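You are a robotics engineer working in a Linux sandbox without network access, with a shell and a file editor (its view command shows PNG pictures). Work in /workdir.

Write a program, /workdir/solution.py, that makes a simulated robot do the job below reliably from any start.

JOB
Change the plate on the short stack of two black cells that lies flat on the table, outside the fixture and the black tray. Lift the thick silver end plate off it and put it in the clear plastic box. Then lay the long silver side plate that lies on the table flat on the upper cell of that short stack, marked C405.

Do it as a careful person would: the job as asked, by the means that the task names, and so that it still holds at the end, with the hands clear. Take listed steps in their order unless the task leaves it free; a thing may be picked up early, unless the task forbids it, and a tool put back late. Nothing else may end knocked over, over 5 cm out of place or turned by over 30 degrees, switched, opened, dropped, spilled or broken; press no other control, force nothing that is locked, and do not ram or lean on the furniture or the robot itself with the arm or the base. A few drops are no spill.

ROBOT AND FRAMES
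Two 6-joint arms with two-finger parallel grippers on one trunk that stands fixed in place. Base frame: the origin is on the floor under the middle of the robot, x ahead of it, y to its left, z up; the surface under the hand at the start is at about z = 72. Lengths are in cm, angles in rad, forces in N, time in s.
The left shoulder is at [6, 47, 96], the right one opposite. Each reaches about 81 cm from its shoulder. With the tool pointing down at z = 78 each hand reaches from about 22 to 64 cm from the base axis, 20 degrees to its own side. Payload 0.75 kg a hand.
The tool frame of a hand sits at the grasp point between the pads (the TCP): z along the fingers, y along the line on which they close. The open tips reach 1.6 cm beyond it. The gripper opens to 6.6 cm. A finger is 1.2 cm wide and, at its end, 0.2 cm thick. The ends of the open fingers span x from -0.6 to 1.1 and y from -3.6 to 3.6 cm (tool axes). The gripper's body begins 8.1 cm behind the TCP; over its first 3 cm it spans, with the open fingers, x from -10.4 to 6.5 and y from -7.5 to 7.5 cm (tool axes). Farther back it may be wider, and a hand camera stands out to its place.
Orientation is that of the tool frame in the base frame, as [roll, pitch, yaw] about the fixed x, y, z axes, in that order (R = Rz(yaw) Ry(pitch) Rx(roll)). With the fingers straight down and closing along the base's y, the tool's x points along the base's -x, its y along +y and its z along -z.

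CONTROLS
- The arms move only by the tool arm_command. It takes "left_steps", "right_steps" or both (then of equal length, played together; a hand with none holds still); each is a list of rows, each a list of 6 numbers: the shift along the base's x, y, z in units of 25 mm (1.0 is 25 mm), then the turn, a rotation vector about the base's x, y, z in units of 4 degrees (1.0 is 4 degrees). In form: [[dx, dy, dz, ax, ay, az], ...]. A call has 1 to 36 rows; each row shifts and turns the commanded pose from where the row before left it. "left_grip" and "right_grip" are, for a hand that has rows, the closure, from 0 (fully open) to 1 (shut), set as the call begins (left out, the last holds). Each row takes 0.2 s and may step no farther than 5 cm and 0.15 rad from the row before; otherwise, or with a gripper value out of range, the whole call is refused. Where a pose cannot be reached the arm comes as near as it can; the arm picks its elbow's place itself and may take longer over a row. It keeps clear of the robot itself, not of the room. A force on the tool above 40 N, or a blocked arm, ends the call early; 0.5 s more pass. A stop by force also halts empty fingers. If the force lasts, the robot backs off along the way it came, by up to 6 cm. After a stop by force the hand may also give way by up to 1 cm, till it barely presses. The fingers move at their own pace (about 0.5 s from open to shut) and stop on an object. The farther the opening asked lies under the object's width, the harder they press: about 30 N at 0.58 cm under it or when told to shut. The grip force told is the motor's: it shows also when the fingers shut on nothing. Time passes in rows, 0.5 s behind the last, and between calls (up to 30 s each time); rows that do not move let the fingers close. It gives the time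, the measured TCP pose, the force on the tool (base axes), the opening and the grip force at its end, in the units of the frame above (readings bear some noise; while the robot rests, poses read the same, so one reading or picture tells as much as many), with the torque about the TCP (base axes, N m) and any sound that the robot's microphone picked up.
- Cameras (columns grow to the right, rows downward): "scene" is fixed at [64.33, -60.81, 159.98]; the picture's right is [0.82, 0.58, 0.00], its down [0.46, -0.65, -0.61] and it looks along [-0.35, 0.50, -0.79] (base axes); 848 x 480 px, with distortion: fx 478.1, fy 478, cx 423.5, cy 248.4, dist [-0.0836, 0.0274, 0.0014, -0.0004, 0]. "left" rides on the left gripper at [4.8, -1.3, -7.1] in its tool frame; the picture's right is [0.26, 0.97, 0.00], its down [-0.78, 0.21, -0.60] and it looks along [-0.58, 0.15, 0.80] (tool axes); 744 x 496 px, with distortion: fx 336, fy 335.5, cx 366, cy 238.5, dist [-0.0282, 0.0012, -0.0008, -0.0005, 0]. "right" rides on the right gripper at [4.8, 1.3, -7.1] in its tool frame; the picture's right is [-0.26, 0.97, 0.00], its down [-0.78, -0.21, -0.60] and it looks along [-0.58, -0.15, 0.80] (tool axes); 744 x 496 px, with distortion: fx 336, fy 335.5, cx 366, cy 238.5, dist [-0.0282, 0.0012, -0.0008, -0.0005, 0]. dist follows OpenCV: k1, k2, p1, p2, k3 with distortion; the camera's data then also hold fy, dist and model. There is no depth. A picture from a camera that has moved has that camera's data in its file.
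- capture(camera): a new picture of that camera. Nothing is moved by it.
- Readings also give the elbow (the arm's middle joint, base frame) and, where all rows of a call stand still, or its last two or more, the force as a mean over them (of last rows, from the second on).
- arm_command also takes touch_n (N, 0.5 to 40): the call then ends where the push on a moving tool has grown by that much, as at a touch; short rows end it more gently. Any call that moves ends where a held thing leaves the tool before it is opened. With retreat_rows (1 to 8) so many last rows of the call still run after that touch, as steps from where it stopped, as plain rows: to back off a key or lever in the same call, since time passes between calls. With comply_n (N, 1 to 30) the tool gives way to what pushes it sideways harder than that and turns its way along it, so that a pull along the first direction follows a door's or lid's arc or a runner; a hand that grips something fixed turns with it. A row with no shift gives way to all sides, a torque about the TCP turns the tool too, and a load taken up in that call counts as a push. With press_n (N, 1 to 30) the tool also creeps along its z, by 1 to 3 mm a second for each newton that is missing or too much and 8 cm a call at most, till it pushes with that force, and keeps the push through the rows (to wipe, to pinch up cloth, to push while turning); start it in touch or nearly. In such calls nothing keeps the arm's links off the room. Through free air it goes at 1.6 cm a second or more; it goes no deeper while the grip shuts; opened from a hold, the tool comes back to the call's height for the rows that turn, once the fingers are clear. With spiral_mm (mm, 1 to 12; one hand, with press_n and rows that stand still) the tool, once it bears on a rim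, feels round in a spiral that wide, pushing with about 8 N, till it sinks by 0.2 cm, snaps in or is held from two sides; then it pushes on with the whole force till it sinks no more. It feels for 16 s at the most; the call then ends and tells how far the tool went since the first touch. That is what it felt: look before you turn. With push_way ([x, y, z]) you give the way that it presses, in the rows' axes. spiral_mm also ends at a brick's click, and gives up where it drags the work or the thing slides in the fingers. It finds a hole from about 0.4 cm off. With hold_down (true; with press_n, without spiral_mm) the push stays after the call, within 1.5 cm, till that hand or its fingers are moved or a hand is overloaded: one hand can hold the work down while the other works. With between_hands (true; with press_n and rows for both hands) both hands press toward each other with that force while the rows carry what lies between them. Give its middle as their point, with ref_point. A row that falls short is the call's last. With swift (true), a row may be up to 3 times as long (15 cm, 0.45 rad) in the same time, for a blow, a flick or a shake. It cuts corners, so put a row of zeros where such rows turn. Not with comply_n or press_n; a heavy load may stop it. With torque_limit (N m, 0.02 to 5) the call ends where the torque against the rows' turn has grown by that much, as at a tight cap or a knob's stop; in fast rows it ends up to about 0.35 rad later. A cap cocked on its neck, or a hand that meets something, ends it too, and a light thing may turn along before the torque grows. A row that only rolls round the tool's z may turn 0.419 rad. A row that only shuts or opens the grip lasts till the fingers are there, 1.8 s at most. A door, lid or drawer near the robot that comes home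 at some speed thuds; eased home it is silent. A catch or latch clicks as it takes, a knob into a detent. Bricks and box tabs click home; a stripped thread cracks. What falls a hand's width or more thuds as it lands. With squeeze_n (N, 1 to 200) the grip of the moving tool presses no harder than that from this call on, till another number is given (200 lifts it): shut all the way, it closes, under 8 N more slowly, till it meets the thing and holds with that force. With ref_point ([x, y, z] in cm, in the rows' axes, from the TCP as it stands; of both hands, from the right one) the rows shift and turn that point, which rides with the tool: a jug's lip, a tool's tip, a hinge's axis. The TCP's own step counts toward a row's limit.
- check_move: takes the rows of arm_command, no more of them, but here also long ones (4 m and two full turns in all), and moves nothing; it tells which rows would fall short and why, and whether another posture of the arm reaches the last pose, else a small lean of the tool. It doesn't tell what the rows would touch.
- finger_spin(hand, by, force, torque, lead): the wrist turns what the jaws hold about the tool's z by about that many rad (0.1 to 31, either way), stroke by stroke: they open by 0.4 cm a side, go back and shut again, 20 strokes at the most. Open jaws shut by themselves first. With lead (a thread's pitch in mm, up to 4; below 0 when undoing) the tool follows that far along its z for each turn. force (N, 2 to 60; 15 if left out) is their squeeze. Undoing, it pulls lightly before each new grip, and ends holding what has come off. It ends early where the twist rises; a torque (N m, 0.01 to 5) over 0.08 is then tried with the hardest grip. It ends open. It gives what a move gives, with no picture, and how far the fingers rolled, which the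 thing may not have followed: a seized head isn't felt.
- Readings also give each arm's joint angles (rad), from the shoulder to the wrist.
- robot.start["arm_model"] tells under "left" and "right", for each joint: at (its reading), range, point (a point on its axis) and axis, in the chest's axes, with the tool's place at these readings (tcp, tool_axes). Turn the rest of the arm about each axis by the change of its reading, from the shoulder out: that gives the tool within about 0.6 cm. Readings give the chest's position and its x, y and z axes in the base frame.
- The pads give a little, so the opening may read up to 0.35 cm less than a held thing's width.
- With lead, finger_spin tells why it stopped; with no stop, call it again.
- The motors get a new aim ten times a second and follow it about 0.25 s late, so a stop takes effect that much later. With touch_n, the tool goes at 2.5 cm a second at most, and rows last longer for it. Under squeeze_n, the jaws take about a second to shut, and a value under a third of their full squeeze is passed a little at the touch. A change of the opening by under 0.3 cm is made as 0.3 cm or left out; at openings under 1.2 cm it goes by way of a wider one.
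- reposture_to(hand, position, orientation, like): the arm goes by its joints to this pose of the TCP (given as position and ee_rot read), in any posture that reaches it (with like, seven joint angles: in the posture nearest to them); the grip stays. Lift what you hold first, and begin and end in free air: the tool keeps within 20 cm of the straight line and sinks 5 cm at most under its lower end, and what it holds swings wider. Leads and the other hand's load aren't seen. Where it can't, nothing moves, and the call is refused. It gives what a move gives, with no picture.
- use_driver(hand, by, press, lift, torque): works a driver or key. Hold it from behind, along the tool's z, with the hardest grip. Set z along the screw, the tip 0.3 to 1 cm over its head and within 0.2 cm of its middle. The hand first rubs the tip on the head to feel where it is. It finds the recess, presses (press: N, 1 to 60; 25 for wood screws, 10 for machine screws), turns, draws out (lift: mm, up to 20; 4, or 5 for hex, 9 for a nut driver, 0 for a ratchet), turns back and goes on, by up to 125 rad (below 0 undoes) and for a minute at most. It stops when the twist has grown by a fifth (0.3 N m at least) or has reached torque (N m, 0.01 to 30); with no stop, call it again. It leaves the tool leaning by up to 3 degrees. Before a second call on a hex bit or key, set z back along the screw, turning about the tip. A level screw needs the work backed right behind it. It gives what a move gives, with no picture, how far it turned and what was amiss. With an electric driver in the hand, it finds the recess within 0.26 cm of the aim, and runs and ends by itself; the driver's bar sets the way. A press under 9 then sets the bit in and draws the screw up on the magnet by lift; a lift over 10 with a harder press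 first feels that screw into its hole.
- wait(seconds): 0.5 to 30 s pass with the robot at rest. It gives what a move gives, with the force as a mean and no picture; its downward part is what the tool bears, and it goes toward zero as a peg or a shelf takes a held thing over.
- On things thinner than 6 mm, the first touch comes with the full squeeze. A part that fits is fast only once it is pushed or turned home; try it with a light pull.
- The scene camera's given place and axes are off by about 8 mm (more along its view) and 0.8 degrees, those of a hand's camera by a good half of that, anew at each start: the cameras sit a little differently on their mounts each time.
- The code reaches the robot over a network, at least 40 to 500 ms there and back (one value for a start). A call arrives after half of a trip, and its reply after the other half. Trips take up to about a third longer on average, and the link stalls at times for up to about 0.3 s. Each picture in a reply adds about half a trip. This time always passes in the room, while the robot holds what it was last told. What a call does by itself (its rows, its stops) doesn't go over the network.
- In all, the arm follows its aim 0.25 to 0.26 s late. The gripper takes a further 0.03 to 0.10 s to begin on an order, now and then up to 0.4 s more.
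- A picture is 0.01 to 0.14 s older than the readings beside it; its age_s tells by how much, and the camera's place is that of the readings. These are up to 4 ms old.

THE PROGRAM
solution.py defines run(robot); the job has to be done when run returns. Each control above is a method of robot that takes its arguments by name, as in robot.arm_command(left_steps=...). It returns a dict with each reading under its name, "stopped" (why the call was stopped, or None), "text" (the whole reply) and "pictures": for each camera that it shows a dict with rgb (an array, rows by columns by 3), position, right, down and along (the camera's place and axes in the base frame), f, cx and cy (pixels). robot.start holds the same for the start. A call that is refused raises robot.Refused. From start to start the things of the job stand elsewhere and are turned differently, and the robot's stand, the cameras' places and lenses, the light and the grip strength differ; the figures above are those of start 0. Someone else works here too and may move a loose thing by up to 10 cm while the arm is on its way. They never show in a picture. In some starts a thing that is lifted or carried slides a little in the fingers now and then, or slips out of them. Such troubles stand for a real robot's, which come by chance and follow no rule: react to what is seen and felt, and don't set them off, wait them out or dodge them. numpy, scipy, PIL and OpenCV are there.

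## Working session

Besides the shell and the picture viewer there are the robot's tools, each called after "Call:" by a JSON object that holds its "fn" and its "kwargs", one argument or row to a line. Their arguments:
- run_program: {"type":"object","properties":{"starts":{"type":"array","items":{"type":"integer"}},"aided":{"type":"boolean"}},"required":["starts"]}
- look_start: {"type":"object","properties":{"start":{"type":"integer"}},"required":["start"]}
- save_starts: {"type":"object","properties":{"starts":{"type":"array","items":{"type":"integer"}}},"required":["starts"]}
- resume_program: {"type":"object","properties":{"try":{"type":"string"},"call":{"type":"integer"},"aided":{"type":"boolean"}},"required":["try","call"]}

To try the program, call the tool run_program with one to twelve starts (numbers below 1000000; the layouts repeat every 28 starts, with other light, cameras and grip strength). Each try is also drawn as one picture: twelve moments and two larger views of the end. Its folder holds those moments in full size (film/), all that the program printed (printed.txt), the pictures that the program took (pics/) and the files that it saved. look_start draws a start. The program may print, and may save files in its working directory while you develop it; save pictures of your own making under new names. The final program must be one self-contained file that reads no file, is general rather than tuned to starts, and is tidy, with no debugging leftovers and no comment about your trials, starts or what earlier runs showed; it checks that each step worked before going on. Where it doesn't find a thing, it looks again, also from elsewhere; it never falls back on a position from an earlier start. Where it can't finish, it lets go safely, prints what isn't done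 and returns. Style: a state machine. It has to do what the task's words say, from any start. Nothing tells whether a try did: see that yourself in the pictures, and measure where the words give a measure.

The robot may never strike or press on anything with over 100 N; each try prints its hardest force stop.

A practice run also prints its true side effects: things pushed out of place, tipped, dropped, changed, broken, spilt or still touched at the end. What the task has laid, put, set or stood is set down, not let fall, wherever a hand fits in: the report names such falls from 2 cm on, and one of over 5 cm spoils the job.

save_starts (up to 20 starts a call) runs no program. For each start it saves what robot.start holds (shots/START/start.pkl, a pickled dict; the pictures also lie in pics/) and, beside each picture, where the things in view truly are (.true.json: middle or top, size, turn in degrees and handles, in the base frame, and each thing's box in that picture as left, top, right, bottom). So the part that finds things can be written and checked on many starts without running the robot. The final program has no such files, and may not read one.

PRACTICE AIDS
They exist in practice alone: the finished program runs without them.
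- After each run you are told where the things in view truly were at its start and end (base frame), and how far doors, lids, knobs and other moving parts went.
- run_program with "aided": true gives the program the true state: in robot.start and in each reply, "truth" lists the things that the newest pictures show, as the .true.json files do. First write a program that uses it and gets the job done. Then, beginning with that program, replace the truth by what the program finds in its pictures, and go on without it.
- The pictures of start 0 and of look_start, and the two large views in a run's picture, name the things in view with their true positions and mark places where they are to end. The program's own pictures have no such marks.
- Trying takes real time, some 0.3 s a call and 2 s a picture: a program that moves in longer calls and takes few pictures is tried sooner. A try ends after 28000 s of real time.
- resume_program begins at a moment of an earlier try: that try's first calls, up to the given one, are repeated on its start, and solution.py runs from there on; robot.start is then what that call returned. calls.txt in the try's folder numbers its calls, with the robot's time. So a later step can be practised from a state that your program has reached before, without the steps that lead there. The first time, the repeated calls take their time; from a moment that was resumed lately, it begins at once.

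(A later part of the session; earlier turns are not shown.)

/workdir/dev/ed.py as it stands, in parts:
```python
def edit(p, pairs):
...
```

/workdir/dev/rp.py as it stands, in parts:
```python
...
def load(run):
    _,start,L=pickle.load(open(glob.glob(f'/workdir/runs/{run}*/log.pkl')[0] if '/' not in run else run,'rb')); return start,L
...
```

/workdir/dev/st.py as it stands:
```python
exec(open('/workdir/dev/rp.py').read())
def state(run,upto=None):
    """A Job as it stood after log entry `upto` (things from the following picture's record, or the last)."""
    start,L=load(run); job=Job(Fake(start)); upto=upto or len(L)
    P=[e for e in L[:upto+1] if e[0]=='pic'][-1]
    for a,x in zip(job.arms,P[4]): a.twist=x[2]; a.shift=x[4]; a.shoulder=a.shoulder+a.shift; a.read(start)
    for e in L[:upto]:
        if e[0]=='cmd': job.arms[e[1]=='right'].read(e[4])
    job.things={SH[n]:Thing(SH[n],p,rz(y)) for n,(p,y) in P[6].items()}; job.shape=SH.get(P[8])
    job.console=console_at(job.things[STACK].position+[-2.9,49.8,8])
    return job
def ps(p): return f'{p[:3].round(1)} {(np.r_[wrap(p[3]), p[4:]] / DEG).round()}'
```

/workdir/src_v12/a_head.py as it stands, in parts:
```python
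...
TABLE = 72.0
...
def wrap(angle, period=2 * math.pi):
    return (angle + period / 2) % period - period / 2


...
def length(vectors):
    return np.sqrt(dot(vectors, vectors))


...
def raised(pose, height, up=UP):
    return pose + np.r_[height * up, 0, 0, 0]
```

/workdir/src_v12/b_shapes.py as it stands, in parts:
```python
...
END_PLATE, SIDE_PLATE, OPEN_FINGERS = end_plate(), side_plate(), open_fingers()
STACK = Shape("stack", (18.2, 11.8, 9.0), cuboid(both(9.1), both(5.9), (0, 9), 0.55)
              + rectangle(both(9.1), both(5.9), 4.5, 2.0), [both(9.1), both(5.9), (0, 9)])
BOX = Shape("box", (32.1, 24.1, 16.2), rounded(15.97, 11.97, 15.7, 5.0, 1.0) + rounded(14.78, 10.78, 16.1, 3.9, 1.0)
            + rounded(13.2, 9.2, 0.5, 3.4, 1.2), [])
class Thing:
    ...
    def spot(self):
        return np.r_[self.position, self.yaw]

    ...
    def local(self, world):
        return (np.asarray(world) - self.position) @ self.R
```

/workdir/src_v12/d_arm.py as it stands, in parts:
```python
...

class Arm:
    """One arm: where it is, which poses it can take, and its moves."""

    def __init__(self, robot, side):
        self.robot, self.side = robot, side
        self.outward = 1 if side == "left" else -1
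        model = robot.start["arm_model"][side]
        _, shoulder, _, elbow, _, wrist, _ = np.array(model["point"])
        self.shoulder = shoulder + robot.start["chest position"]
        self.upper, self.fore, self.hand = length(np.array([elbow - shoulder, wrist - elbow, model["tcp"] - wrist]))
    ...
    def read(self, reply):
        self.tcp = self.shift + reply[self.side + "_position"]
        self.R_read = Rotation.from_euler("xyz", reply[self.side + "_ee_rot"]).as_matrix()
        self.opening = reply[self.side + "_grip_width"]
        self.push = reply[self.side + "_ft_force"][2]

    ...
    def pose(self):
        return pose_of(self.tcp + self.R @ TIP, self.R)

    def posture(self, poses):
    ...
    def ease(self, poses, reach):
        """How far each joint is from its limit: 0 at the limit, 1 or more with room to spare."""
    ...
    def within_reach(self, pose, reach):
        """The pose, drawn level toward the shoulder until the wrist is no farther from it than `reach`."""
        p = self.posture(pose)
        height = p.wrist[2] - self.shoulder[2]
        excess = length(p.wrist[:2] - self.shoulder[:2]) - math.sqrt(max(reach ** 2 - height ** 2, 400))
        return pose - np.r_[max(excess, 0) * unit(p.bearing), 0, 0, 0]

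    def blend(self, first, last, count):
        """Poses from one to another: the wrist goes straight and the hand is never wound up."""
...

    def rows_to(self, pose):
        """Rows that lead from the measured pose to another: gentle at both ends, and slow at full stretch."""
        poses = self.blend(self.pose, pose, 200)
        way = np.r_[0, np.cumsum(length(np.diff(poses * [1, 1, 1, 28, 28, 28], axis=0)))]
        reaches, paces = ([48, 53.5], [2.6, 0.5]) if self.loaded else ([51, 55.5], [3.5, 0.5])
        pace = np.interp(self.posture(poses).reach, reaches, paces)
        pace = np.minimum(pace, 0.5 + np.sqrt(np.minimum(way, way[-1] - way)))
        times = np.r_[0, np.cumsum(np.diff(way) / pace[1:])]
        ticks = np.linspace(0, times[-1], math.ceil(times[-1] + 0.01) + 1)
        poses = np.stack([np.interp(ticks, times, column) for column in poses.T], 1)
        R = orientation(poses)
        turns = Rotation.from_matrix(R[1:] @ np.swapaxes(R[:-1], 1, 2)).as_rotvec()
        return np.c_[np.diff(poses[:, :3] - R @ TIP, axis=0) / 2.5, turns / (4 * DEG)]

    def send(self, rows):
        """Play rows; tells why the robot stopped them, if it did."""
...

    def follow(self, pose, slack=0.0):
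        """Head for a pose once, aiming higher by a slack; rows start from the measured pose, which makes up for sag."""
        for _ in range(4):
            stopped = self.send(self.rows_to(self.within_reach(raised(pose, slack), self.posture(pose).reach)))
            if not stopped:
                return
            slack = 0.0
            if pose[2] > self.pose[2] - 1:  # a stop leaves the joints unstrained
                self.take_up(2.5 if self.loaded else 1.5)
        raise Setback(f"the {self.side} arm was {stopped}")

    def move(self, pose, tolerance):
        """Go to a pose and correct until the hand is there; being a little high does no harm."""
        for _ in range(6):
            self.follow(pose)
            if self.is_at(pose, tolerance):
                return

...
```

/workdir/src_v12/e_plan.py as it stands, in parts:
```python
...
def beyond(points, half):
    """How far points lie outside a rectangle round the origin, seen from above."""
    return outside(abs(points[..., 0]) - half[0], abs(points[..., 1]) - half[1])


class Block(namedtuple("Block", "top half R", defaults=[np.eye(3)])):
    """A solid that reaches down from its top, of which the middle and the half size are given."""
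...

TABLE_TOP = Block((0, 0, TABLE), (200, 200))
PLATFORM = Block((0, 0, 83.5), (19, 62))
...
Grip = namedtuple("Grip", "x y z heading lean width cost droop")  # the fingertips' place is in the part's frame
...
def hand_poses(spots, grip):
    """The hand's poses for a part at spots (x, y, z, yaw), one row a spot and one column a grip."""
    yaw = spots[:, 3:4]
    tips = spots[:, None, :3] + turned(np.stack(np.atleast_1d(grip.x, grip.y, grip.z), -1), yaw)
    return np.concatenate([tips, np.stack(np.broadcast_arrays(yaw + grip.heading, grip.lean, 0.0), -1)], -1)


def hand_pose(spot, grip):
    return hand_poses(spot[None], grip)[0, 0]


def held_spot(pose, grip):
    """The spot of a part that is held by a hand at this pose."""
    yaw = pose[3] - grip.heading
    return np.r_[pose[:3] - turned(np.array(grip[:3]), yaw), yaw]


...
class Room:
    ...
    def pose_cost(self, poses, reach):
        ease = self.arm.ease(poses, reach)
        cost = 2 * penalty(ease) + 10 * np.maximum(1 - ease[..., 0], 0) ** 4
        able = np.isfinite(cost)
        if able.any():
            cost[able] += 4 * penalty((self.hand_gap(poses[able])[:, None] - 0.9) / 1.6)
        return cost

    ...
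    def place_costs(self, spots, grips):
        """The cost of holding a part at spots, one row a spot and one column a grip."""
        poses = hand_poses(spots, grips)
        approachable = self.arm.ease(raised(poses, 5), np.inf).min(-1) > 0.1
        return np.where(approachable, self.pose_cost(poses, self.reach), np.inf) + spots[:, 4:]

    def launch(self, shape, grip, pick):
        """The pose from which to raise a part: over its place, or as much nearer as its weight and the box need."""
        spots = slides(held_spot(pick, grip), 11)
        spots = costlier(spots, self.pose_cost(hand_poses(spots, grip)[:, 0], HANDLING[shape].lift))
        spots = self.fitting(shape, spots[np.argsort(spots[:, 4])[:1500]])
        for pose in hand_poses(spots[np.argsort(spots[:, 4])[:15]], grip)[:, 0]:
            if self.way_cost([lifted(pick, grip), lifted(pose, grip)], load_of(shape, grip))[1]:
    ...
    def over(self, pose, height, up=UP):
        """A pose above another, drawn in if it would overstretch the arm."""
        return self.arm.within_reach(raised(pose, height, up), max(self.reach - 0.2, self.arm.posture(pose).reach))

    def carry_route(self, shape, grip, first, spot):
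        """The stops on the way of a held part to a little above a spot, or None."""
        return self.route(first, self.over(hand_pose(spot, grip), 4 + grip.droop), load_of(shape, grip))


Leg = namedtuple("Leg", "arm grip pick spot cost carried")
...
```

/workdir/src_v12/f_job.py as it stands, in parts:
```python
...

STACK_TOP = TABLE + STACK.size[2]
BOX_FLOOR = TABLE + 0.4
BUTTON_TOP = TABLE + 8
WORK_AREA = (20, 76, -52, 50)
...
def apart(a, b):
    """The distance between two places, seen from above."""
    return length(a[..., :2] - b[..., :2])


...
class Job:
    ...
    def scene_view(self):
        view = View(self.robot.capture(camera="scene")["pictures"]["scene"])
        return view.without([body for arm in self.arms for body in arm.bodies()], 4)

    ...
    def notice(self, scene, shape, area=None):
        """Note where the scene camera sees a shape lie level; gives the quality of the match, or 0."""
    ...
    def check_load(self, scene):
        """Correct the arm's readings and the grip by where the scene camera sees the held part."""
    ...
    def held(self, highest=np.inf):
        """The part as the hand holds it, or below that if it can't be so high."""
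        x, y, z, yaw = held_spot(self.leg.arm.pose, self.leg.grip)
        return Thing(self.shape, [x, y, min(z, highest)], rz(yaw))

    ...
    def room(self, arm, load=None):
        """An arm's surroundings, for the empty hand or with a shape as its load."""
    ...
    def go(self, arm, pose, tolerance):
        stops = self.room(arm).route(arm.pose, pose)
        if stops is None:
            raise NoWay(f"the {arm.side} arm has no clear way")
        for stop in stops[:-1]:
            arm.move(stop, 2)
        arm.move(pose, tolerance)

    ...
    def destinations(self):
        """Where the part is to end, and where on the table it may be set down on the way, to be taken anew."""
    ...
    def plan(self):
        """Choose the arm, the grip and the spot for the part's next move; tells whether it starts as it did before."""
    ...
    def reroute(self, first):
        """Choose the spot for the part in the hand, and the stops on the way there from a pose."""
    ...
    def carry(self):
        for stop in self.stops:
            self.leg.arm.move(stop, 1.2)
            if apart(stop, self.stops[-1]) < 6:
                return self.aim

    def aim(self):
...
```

```bash
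cd /workdir; cat > dev/q16.py <<'EOF'
exec(open('/workdir/dev/st.py').read())
def aim_job(run,shape):
    start,L=load(run); idx=[i for i,e in enumerate(L) if e[0]=='pic' and e[5]=='aim' and e[8]==shape.name]
    i=idx[-1]; job=state(run,i); e=L[i]; side=[x for x in L[:i] if x[0]=='cmd'][-1][1]; arm=job.arms[side=='right']; arm.loaded=True
    grip=Grip(*e[7]); pic=dict(e[2]); pic['rgb']=cv2.imdecode(pic['rgb'],1)
    class R(Fake):
        def capture(s,camera): return {'pictures':{'scene':pic}}
    job.robot=R(start); sp=job.destinations(); h=held_spot(arm.pose,grip); k=np.argmin(apart(sp,h)+5*abs(wrap(sp[:,3]-h[3])))
    job.leg=Leg(arm,grip,arm.pose,sp[k],0,True); return job
if __name__=='__main__' and len(sys.argv)>1:
  for run in sys.argv[1:]:
    job=aim_job(run,END_PLATE); T=[time.process_time()]
    def tick(): T.append(time.process_time())
    scene=job.scene_view(); tick(); job.check_load(scene); tick(); job.things[job.shape]=job.held(); job.notice(scene,BOX); tick(); job.destinations(); tick(); job.reroute(job.leg.arm.pose); tick()
    print(run,'view, load, notice, destinations, reroute',np.diff(T),[ps(s) for s in job.stops],'from',ps(job.leg.arm.pose))
EOF
python3 dev/q16.py 047_start118 047_start120 047_start124 047_start125 047_start117; grep -h -A3 "^\[aim\]" runs/04[67]_start*/diag.txt | grep " box " | awk '{print $3,$4}' | sort | tr '\n' ';'; for s in 117 125; do grep -n " box " runs/047_start$s/diag.txt | cut -c1-70 | head -8; grep -n "^\[aim\|^\[carry" runs/047_start$s/diag.txt | head -5; done
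```

```text
047_start118 view, load, notice, destinations, reroute [0.   0.29 0.89 0.04 0.18] ['[ 41.5 -28.9  98.5] [-0. 35.  0.]', '[ 45.5 -28.9  77. ] [-0. 35.  0.]'] from [ 41.6 -28.3  98.5] [ 1. 38. -1.]
047_start120 view, load, notice, destinations, reroute [0.   0.29 0.91 0.05 0.19] ['[ 38.7 -29.7  94.3] [-180.   30.    0.]', '[ 36.7 -29.7  77. ] [-180.   30.    0.]'] from [ 38.8 -29.8  94.3] [-180.   33.   -1.]
047_start124 view, load, notice, destinations, reroute [0.   0.28 0.9  0.08 0.17] ['[ 36.7 -31.7  96.3] [ 1. 30.  0.]', '[ 36.7 -31.7  77. ] [ 1. 30.  0.]'] from [ 38.5 -32.2  96.3] [-2. 32.  1.]
047_start125 view, load, notice, destinations, reroute [0.   0.28 0.87 0.1  0.19] ['[ 38.8 -35.9  96.2] [-2. 30.  0.]', '[ 38.8 -35.9  77. ] [-2. 30.  0.]'] from [ 39.  -35.8  96.2] [-1. 31.  1.]
047_start117 view, load, notice, destinations, reroute [0.   0.26 0.85 0.05 0.19] ['[ 38.1 -27.2  93.4] [-87.  35.   0.]', '[ 38.1 -31.2  77. ] [-87.  35.   0.]'] from [ 38.2 -26.3  93.4] [-89.  37.   2.]
q0.43 s0.79;q0.46 s0.83;q0.47 s0.79;q0.48 s0.82;q0.51 s0.80;q0.51 s0.83;q0.52 s0.79;q0.53 s0.77;q0.54 s0.80;q0.54 s0.84;q0.55 s0.89;q0.56 s0.79;q0.57 s0.70;q0.57 s0.82;q0.59 s0.73;q0.60 s0.72;q0.61 s0.71;q0.63 s0.74;q0.64 s0.71;q0.65 s0.72;q0.67 s0.68;q0.67 s0.69;q0.67 s0.73;q0.73 s0.66;q0.75 s0.82;5:    #2 box q0.47 s1.00 err [0.3 1.3 2.9] -0
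10:    #3 box q0.47 s0.86 err [0.4 2.3 3.5] -0
22:    #6 box q0.41 s0.87 err [-2.  -2.9 -0.6] -1
28:    #7 box q0.42 s0.98 err [-0.8 -4.8 -1.2] -0
33:    #8 box q0.46 s0.72 err [0.5 1.3 2.9] -1
45:    #11 box q0.48 s0.50 err [-2.  -4.3 -1.3] -0
52:    #12 box q0.46 s0.83 err [-0.2 -0.5  1.7] -1
64:    #14 box q0.44 s0.83 err [-0.7 -2.3 -0.5] -0
49:[carry] call 50 t 134
50:[aim] call 55 t 154
85:[carry] call 95 t 249
86:[aim] call 101 t 265
4:    #1 box q0.68 s0.93 err [ 0.4 -2.1 -1. ] 0
9:    #2 box q0.68 s0.79 err [ 0.4 -2.1 -1. ] 0
21:    #5 box q0.67 s0.82 err [ 0.4 -2.1 -0.8] 0
27:    #6 box q0.66 s1.00 err [ 0.4 -2.1 -0.8] 0
32:    #7 box q0.67 s0.79 err [ 0.4 -2.1 -0.8] 0
44:    #10 box q0.67 s0.83 err [ 0.4 -2.1 -0.8] 0
52:    #11 box q0.67 s0.73 err [ 0.5 -2.  -0.9] 0
59:    #12 box q0.66 s1.00 err [ 0.5 -2.1 -0.9] 0
48:[carry] call 46 t 132
49:[aim] call 49 t 140
80:[carry] call 81 t 214
81:[aim] call 85 t 232
112:[carry] call 121 t 312
```

```bash
cd /workdir; python3 - <<'EOF'
exec(open('/workdir/dev/ed.py').read())
edit('src/d_arm.py',[
('''    def rows_to(self, pose):
        """Rows that lead from the measured pose to another: gentle at both ends, and slow at full stretch."""
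        poses = self.blend(self.pose, pose, 200)
        way = np.r_[0, np.cumsum(length(np.diff(poses * [1, 1, 1, 28, 28, 28], axis=0)))]
        reaches, paces = ([48, 53.5], [2.6, 0.5]) if self.loaded else ([51, 55.5], [3.5, 0.5])
        pace = np.interp(self.posture(poses).reach, reaches, paces)
        pace = np.minimum(pace, 0.5 + np.sqrt(np.minimum(way, way[-1] - way)))
''','''    def pace(self, poses, loaded):
        """How far a row may go at these poses: less far at full stretch."""
        return np.interp(self.posture(poses).reach, [46.5, 53.5] if loaded else [51, 55.5], [3.5, 0.5])

    def rows_to(self, *stops):
        """Rows that lead from the measured pose through others."""
        return np.concatenate([self.rows(first, last) for first, last in zip([self.pose, *stops], stops)])

    def rows(self, first, last):
        """Rows that lead from one pose to another, gently at both ends."""
        poses = self.blend(first, last, 200)
        way = np.r_[0, np.cumsum(strides(poses))]
        pace = np.minimum(self.pace(poses, self.loaded), 0.5 + np.sqrt(np.minimum(way, way[-1] - way)))
'''),
('''class Arm:
''','''def strides(poses):
    """The steps between poses, with turns counted as the way that they make the wrist go."""
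    return length(np.diff(poses * [1, 1, 1, 28, 28, 28], axis=0))


class Arm:
'''),
('''    def follow(self, pose, slack=0.0):
        """Head for a pose once, aiming higher by a slack; rows start from the measured pose, which makes up for sag."""
        for _ in range(4):
            stopped = self.send(self.rows_to(self.within_reach(raised(pose, slack), self.posture(pose).reach)))
            if not stopped:
                return
            slack = 0.0
            if pose[2] > self.pose[2] - 1:  # a stop leaves the joints unstrained
''','''    def follow(self, pose, slack=0.0, via=()):
        """Head for a pose once, aiming higher by a slack; rows start from the measured pose, which makes up for sag."""
        for _ in range(4):
            stopped = self.send(self.rows_to(*via, self.within_reach(raised(pose, slack), self.posture(pose).reach)))
            if not stopped:
                return
            slack = 0.0
            if [*via, pose][0][2] > self.pose[2] - 1:  # a stop leaves the joints unstrained
'''),
('''    def move(self, pose, tolerance):
        """Go to a pose and correct until the hand is there; being a little high does no harm."""
        for _ in range(6):
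            self.follow(pose)
''','''    def move(self, pose, tolerance, via=()):
        """Go to a pose, passing others without a halt, and correct until the hand is there or a little higher."""
        for i in range(6):
            self.follow(pose, via=() if i else via)
'''),
])
EOF
cat > dev/q17.py <<'EOF'
exec(open('/workdir/dev/st.py').read())
# what the planner picks for the box leg, and how long that leg hangs over the box
def exposure(job,leg):
    arm=leg.arm; room=job.room(arm,END_PLATE); first=room.launch(END_PLATE,leg.grip,leg.pick); stops=room.carry_route(END_PLATE,leg.grip,first,leg.spot)
    arm.loaded=True; box=job.things[BOX]; n=tot=high=0
    for a,b in zip([first]+stops,stops):
        poses=arm.blend(a,b,60); dt=strides(poses)/arm.pace(poses,True)[1:]*0.2
        near=beyond(box.local(poses[1:,:3]),BOX.size/2)<5; n+=dt@near; tot+=dt.sum(); high+=dt@(poses[1:,2]>88)
    arm.loaded=False
    return 'exposed %.1f high %.1f of %.1f s, %d stops, top %.1f'%(n,high,tot,len(stops),max(s[2] for s in stops)-88.2)
runs=[r.split('/')[-2] for r in sorted(glob.glob('/workdir/runs/04[67]_start*/log.pkl'))][int(sys.argv[1])::2]
for run in runs:
    start,L=load(run); idx=[i for i,e in enumerate(L) if e[0]=='pic' and e[5]=='hover' and e[8]=='end plate']
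    g=[i for i,e in enumerate(L) if e[0]=='pic' and e[5]=='aim' and e[8]=='end plate'][0]
    i=[k for k in idx if k<g][-1]; job=state(run,i); t=time.time()
    try: job.plan()
    except Setback as s: print(run,s); continue
    l=job.leg; pl=hand_pose(l.spot,l.grip)
    print(run,l.arm.side[0],'c%.1f'%l.cost,'carry' if l.carried else 'draw','pick',ps(l.pick),'place',ps(pl),exposure(job,l) if l.carried and l.spot[2]==BOX_FLOOR else '','%.1fs'%(time.time()-t),flush=True)
EOF
(python3 dev/q17.py 0 > /tmp/a.txt 2>&1 &) ; python3 dev/q17.py 1 > /tmp/b.txt 2>&1; sleep 3; cat /tmp/a.txt /tmp/b.txt | tr -s ' ' | sort
```

```text
046_start106 r c2.1 carry pick [ 58.4 -10.2 81.5] [62. 35. -0.] place [ 45.2 -34.1 72.9] [-5. 35. 0.] exposed 2.3 high 3.8 of 5.1 s, 3 stops, top 6.8 0.8s
046_start107 r c1.6 carry pick [55.3 -8.5 81.5] [84. 30. 0.] place [ 36.5 -35.7 72.9] [-3. 30. 0.] exposed 2.6 high 4.1 of 5.2 s, 3 stops, top 6.8 0.9s
046_start108 r c1.9 carry pick [54.5 -5. 81.5] [38. 30. 0.] place [ 42.8 -29.6 72.9] [-172. 30. 0.] exposed 7.5 high 10.9 of 12.9 s, 4 stops, top 6.8 0.9s
046_start109 r c0.5 carry pick [39.4 3. 72.5] [75. 25. 0.] place [ 43.8 -24.6 72.9] [175. 25. 0.] exposed 7.9 high 11.0 of 14.1 s, 3 stops, top 6.7 0.5s
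046_start110 r c1.1 carry pick [55. -8.9 81.5] [85. 30. 0.] place [ 38. -31.7 72.9] [-0. 30. 0.] exposed 2.6 high 4.9 of 6.1 s, 3 stops, top 6.8 0.6s
046_start111 r c1.2 carry pick [49.9 -3.9 81.5] [85. 30. 0.] place [ 34.7 -30.1 72.9] [ 5. 30. 0.] exposed 2.4 high 4.4 of 5.6 s, 3 stops, top 6.8 0.8s
046_start112 r c2.5 carry pick [53.5 -7. 81.5] [84. 30. 0.] place [ 37.2 -29.3 72.9] [ 1. 30. 0.] exposed 2.3 high 4.1 of 5.2 s, 3 stops, top 6.8 0.6s
046_start113 r c1.4 carry pick [55.9 -4.8 81.5] [54. 30. -0.] place [ 38.5 -28.5 72.9] [172. 30. 0.] exposed 3.6 high 6.4 of 7.7 s, 4 stops, top 6.8 0.8s
046_start114 r c2.4 carry pick [52.7 -1. 81.5] [67. 35. 0.] place [ 44.6 -25.4 72.9] [ 0. 35. 0.] exposed 2.5 high 4.8 of 6.1 s, 3 stops, top 6.8 0.6s
046_start115 l c3.3 carry pick [54.8 4.3 81.5] [-39. 30. 0.] place [34.5 -0. 72.5] [ 0. 30. 0.] 0.6s
046_start116 r c0.5 carry pick [51.1 -1.1 81.5] [71. 30. 0.] place [ 37.4 -25.2 72.9] [-180. 30. 0.] exposed 4.6 high 7.7 of 9.1 s, 4 stops, top 6.8 0.7s
046_start98 r c0.3 carry pick [49. -2.2 81.5] [90. 30. 0.] place [ 34.5 -29.7 72.9] [ 0. 30. 0.] exposed 2.7 high 4.0 of 5.1 s, 3 stops, top 6.8 1.0s
047_start106 r c2.3 carry pick [ 58.5 -10.1 81.5] [61. 35. -0.] place [ 45.2 -34.1 72.9] [-5. 35. 0.] exposed 2.3 high 3.7 of 4.9 s, 3 stops, top 6.8 0.8s
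047_start117 r c3.8 carry pick [55.7 -4. 81.5] [39. 35. 0.] place [ 39. -31. 72.9] [-89. 35. 0.] exposed 4.3 high 7.9 of 9.6 s, 4 stops, top 6.8 0.9s
047_start118 r c3.4 carry pick [53.3 -4.3 81.5] [76. 35. 0.] place [ 45.5 -28.8 72.9] [ 1. 35. 0.] exposed 2.2 high 3.8 of 5.0 s, 3 stops, top 6.8 0.5s
047_start119 r c1.8 carry pick [55.7 -6.4 81.5] [91. 30. -0.] place [ 39.6 -28.9 72.9] [ 2. 30. 0.] exposed 2.7 high 5.0 of 6.2 s, 3 stops, top 6.8 0.6s
047_start120 r c1.4 carry pick [54. -7.2 81.5] [85. 30. 0.] place [ 36.8 -29.8 72.9] [-180. 30. 0.] exposed 6.0 high 13.3 of 14.4 s, 4 stops, top 6.8 0.8s
047_start121 r c0.4 carry pick [50.3 -0.6 81.5] [71. 30. 0.] place [ 39.4 -24.7 72.9] [-0. 30. 0.] exposed 2.3 high 4.0 of 5.3 s, 3 stops, top 6.8 0.6s
047_start122 r c3.0 carry pick [50. -0.9 81.5] [73. 35. 0.] place [ 38.7 -25.6 72.9] [ 1. 35. 0.] exposed 2.3 high 3.9 of 5.1 s, 3 stops, top 6.8 0.6s
047_start123 r c0.6 carry pick [49.4 -2.9 81.5] [85. 30. 0.] place [ 34.6 -29.5 72.9] [169. 30. 0.] exposed 3.4 high 5.6 of 6.8 s, 4 stops, top 6.8 1.3s
047_start124 r c0.8 carry pick [54.3 -5.5 81.5] [70. 30. 0.] place [ 36.7 -31.7 72.9] [ 1. 30. 0.] exposed 2.5 high 4.4 of 5.6 s, 3 stops, top 6.8 1.0s
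047_start125 r c1.8 carry pick [54.7 -9.2 81.5] [77. 30. -0.] place [ 38.8 -36. 72.9] [ 0. 30. 0.] exposed 2.4 high 4.0 of 5.1 s, 3 stops, top 6.8 0.8s
047_start126 r c0.4 carry pick [49. -2.6 81.5] [90. 30. -0.] place [ 34.8 -29.9 72.9] [ 1. 30. 0.] exposed 2.7 high 4.4 of 5.5 s, 3 stops, top 6.8 1.0s
047_start127 r c0.9 carry pick [51.5 -2.6 81.5] [67. 30. 0.] place [ 38. -26.8 72.9] [180. 30. 0.] exposed 6.8 high 15.1 of 16.5 s, 4 stops, top 6.8 0.7s
```

```bash
cd /workdir; python3 - <<'EOF'
exec(open('/workdir/dev/ed.py').read())
edit('src/e_plan.py',[
('''TABLE_TOP = Block(''','''STACK_TOP = TABLE + STACK.size[2]
BOX_FLOOR = TABLE + 0.4
TABLE_TOP = Block('''),
('''        """The cost of holding a part at spots, one row a spot and one column a grip."""
        poses = hand_poses(spots, grips)
        approachable = self.arm.ease(raised(poses, 5), np.inf).min(-1) > 0.1
        return np.where(approachable, self.pose_cost(poses, self.reach), np.inf) + spots[:, 4:]
''','''        """The cost of holding a part at spots, one row a spot and one column a grip.

        The box is best entered with a bent arm: a stretched one is slow, and keeps the part long in the air.
        """
        poses = hand_poses(spots, grips)
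        approachable = self.arm.ease(raised(poses, 5), np.inf).min(-1) > 0.1
        costs = np.where(approachable, self.pose_cost(poses, self.reach), np.inf) + spots[:, 4:]
        boxed = np.isclose(spots[:, 2], BOX_FLOOR)
        costs[boxed] += np.clip(self.arm.posture(raised(poses[boxed], BOX.size[2] + 6)).reach - 40, 0, 9) / 3
        return costs
'''),
('''self.over(hand_pose(spot, grip), 4 + grip.droop)''','''self.over(hand_pose(spot, grip), 2.5 + grip.droop / 2)'''),
])
edit('src/f_job.py',[
('''STACK_TOP = TABLE + STACK.size[2]
BOX_FLOOR = TABLE + 0.4
''',''),
])
edit('src/d_arm.py',[
('''    def pace(self, poses, loaded):
        """How far a row may go at these poses: less far at full stretch."""
        return np.interp(self.posture(poses).reach, [46.5, 53.5] if loaded else [51, 55.5], [3.5, 0.5])

''',''),
('''        """Rows that lead from one pose to another, gently at both ends."""
        poses = self.blend(first, last, 200)
        way = np.r_[0, np.cumsum(strides(poses))]
        pace = np.minimum(self.pace(poses, self.loaded), 0.5 + np.sqrt(np.minimum(way, way[-1] - way)))
''','''        """Rows that lead from one pose to another: gentle at both ends, and slow at full stretch."""
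        poses = self.blend(first, last, 200)
        way = np.r_[0, np.cumsum(length(np.diff(poses * [1, 1, 1, 28, 28, 28], axis=0)))]
        pace = np.interp(self.posture(poses).reach, [45.5, 53.5] if self.loaded else [51, 55.5], [3.5, 0.5])
        pace = np.minimum(pace, 0.5 + np.sqrt(np.minimum(way, way[-1] - way)))
'''),
('''def strides(poses):
    """The steps between poses, with turns counted as the way that they make the wrist go."""
    return length(np.diff(poses * [1, 1, 1, 28, 28, 28], axis=0))


''',''),
])
EOF
python3 - <<'EOF'
s=open('/workdir/dev/q17.py').read()
s=s.replace("dt=strides(poses)/arm.pace(poses,True)[1:]*0.2","dt=length(np.diff(poses*[1,1,1,28,28,28],axis=0))/np.interp(arm.posture(poses).reach,[45.5,53.5],[3.5,0.5])[1:]*0.2")
open('/workdir/dev/q17.py','w').write(s)
EOF
(python3 dev/q17.py 0 > /tmp/a.txt 2>&1 &) ; python3 dev/q17.py 1 > /tmp/b.txt 2>&1; sleep 3; cat /tmp/a.txt /tmp/b.txt | tr -s ' ' | sort | cut -c5-
```

```text
start106 r c2.1 carry pick [ 58.4 -10.2 81.5] [62. 35. -0.] place [ 45.2 -34.1 72.9] [-5. 35. 0.] exposed 2.4 high 4.0 of 5.4 s, 3 stops, top 6.8 0.9s
start107 r c1.6 carry pick [55.3 -8.5 81.5] [84. 30. 0.] place [ 36.5 -35.7 72.9] [-3. 30. 0.] exposed 2.7 high 4.3 of 5.6 s, 3 stops, top 6.8 0.9s
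start108 r c4.3 carry pick [54.5 -5. 81.5] [38. 30. 0.] place [34. 0.5 72.5] [90. 30. 0.] 0.5s
start109 r c1.1 carry pick [39.4 3.1 72.5] [75. 30. -0.] place [ 44.6 -24.7 72.9] [-5. 30. 0.] exposed 2.4 high 3.2 of 5.1 s, 3 stops, top 5.2 0.6s
start110 r c1.1 carry pick [55. -8.9 81.5] [85. 30. 0.] place [ 38. -31.7 72.9] [-0. 30. 0.] exposed 2.7 high 5.1 of 6.5 s, 3 stops, top 6.8 0.6s
start111 r c1.2 carry pick [49.9 -3.9 81.5] [85. 30. 0.] place [ 34.7 -30.1 72.9] [ 5. 30. 0.] exposed 2.5 high 4.6 of 6.0 s, 3 stops, top 6.8 0.8s
start112 r c2.5 carry pick [53.5 -7. 81.5] [84. 30. 0.] place [ 37.2 -29.3 72.9] [ 1. 30. 0.] exposed 2.3 high 4.3 of 5.6 s, 3 stops, top 6.8 0.6s
start113 r c1.4 carry pick [55.9 -4.8 81.5] [54. 30. -0.] place [ 39.4 -28.7 72.9] [-8. 30. 0.] exposed 2.6 high 4.9 of 6.3 s, 3 stops, top 6.8 0.6s
start114 r c2.5 carry pick [52.7 -1. 81.5] [67. 35. 0.] place [ 44.6 -25.4 72.9] [ 0. 35. 0.] exposed 2.6 high 5.1 of 6.5 s, 3 stops, top 6.8 0.6s
start115 l c4.0 carry pick [54.8 4.3 81.5] [-39. 30. 0.] place [34.5 4.1 72.5] [15. 30. 0.] 0.4s
start116 r c0.7 carry pick [51.1 -1.1 81.5] [71. 30. 0.] place [ 38.4 -25.2 72.9] [ 0. 30. 0.] exposed 2.3 high 4.3 of 5.6 s, 3 stops, top 6.8 0.6s
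start98 r c0.3 carry pick [49. -2.2 81.5] [90. 30. 0.] place [ 34.5 -29.7 72.9] [ 0. 30. 0.] exposed 2.8 high 4.2 of 5.4 s, 3 stops, top 6.8 1.0s
start106 r c2.3 carry pick [ 58.5 -10.1 81.5] [61. 35. -0.] place [ 45.2 -34.1 72.9] [-5. 35. 0.] exposed 2.4 high 3.9 of 5.2 s, 3 stops, top 6.8 0.8s
start117 r c3.8 carry pick [55.7 -4. 81.5] [39. 35. 0.] place [ 38.9 -25.7 72.9] [91. 35. 0.] exposed 2.6 high 4.9 of 6.8 s, 3 stops, top 6.8 0.7s
start118 r c3.4 carry pick [53.3 -4.3 81.5] [76. 35. 0.] place [ 45.5 -28.8 72.9] [ 1. 35. 0.] exposed 2.3 high 4.0 of 5.3 s, 3 stops, top 6.8 0.5s
start119 r c1.8 carry pick [55.7 -6.4 81.5] [91. 30. -0.] place [ 39.6 -28.9 72.9] [ 2. 30. 0.] exposed 2.8 high 5.2 of 6.6 s, 3 stops, top 6.8 0.6s
start120 r c2.3 carry pick [54. -7.2 81.5] [85. 30. 0.] place [ 37.7 -29.8 72.9] [ 0. 30. 0.] exposed 2.4 high 4.2 of 5.4 s, 3 stops, top 6.8 0.6s
start121 r c0.4 carry pick [50.3 -0.6 81.5] [71. 30. 0.] place [ 39.4 -24.7 72.9] [-0. 30. 0.] exposed 2.3 high 4.3 of 5.6 s, 3 stops, top 6.8 0.6s
start122 r c3.0 carry pick [50. -0.9 81.5] [73. 35. 0.] place [ 38.7 -25.6 72.9] [ 1. 35. 0.] exposed 2.4 high 4.1 of 5.5 s, 3 stops, top 6.8 0.6s
start123 r c0.6 carry pick [49.4 -2.9 81.5] [85. 30. 0.] place [ 35.6 -29.7 72.9] [-11. 30. 0.] exposed 2.6 high 4.4 of 5.6 s, 3 stops, top 6.8 1.1s
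start124 r c0.8 carry pick [54.3 -5.5 81.5] [70. 30. 0.] place [ 36.7 -31.7 72.9] [ 1. 30. 0.] exposed 2.5 high 4.6 of 5.9 s, 3 stops, top 6.8 1.0s
start125 r c1.8 carry pick [54.7 -9.2 81.5] [77. 30. -0.] place [ 38.8 -36. 72.9] [ 0. 30. 0.] exposed 2.4 high 4.2 of 5.4 s, 3 stops, top 6.8 0.8s
start126 r c0.4 carry pick [49. -2.6 81.5] [90. 30. -0.] place [ 34.8 -29.9 72.9] [ 1. 30. 0.] exposed 2.8 high 4.6 of 5.9 s, 3 stops, top 6.8 1.0s
start127 r c1.9 carry pick [51.6 -2.4 81.5] [72. 35. -0.] place [ 41.1 -26.8 72.9] [-0. 35. 0.] exposed 2.4 high 4.3 of 5.7 s, 3 stops, top 6.8 0.6s
```

```bash
cd /workdir; python3 - <<'EOF'
exec(open('/workdir/dev/ed.py').read())
edit('src/f_job.py',[
('''        for stop in self.stops:
            self.leg.arm.move(stop, 1.2)
            if apart(stop, self.stops[-1]) < 6:
                return self.aim
''','''        """Bring the part over its spot; over the stack, where nothing can be in the way, it comes low at once."""
        arm, stops = self.leg.arm, list(self.stops)
        while apart(stops[0], stops[-1]) > 6:
            arm.move(stops.pop(0), 1.2)
        *via, last = stops if np.isclose(self.leg.spot[2], STACK_TOP) else stops[:1]
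        arm.follow(last, via=via)
        return self.aim
'''),
('''        for stop in self.stops:
            arm.move(stop, 0.5)
        if arm.lower''','''        arm.move(self.stops[-1], 0.5, via=self.stops[:-1])
        if arm.lower'''),
])
EOF
./build.sh; awk 'length>120' src/*.py
```

```text
1625 solution.py
```

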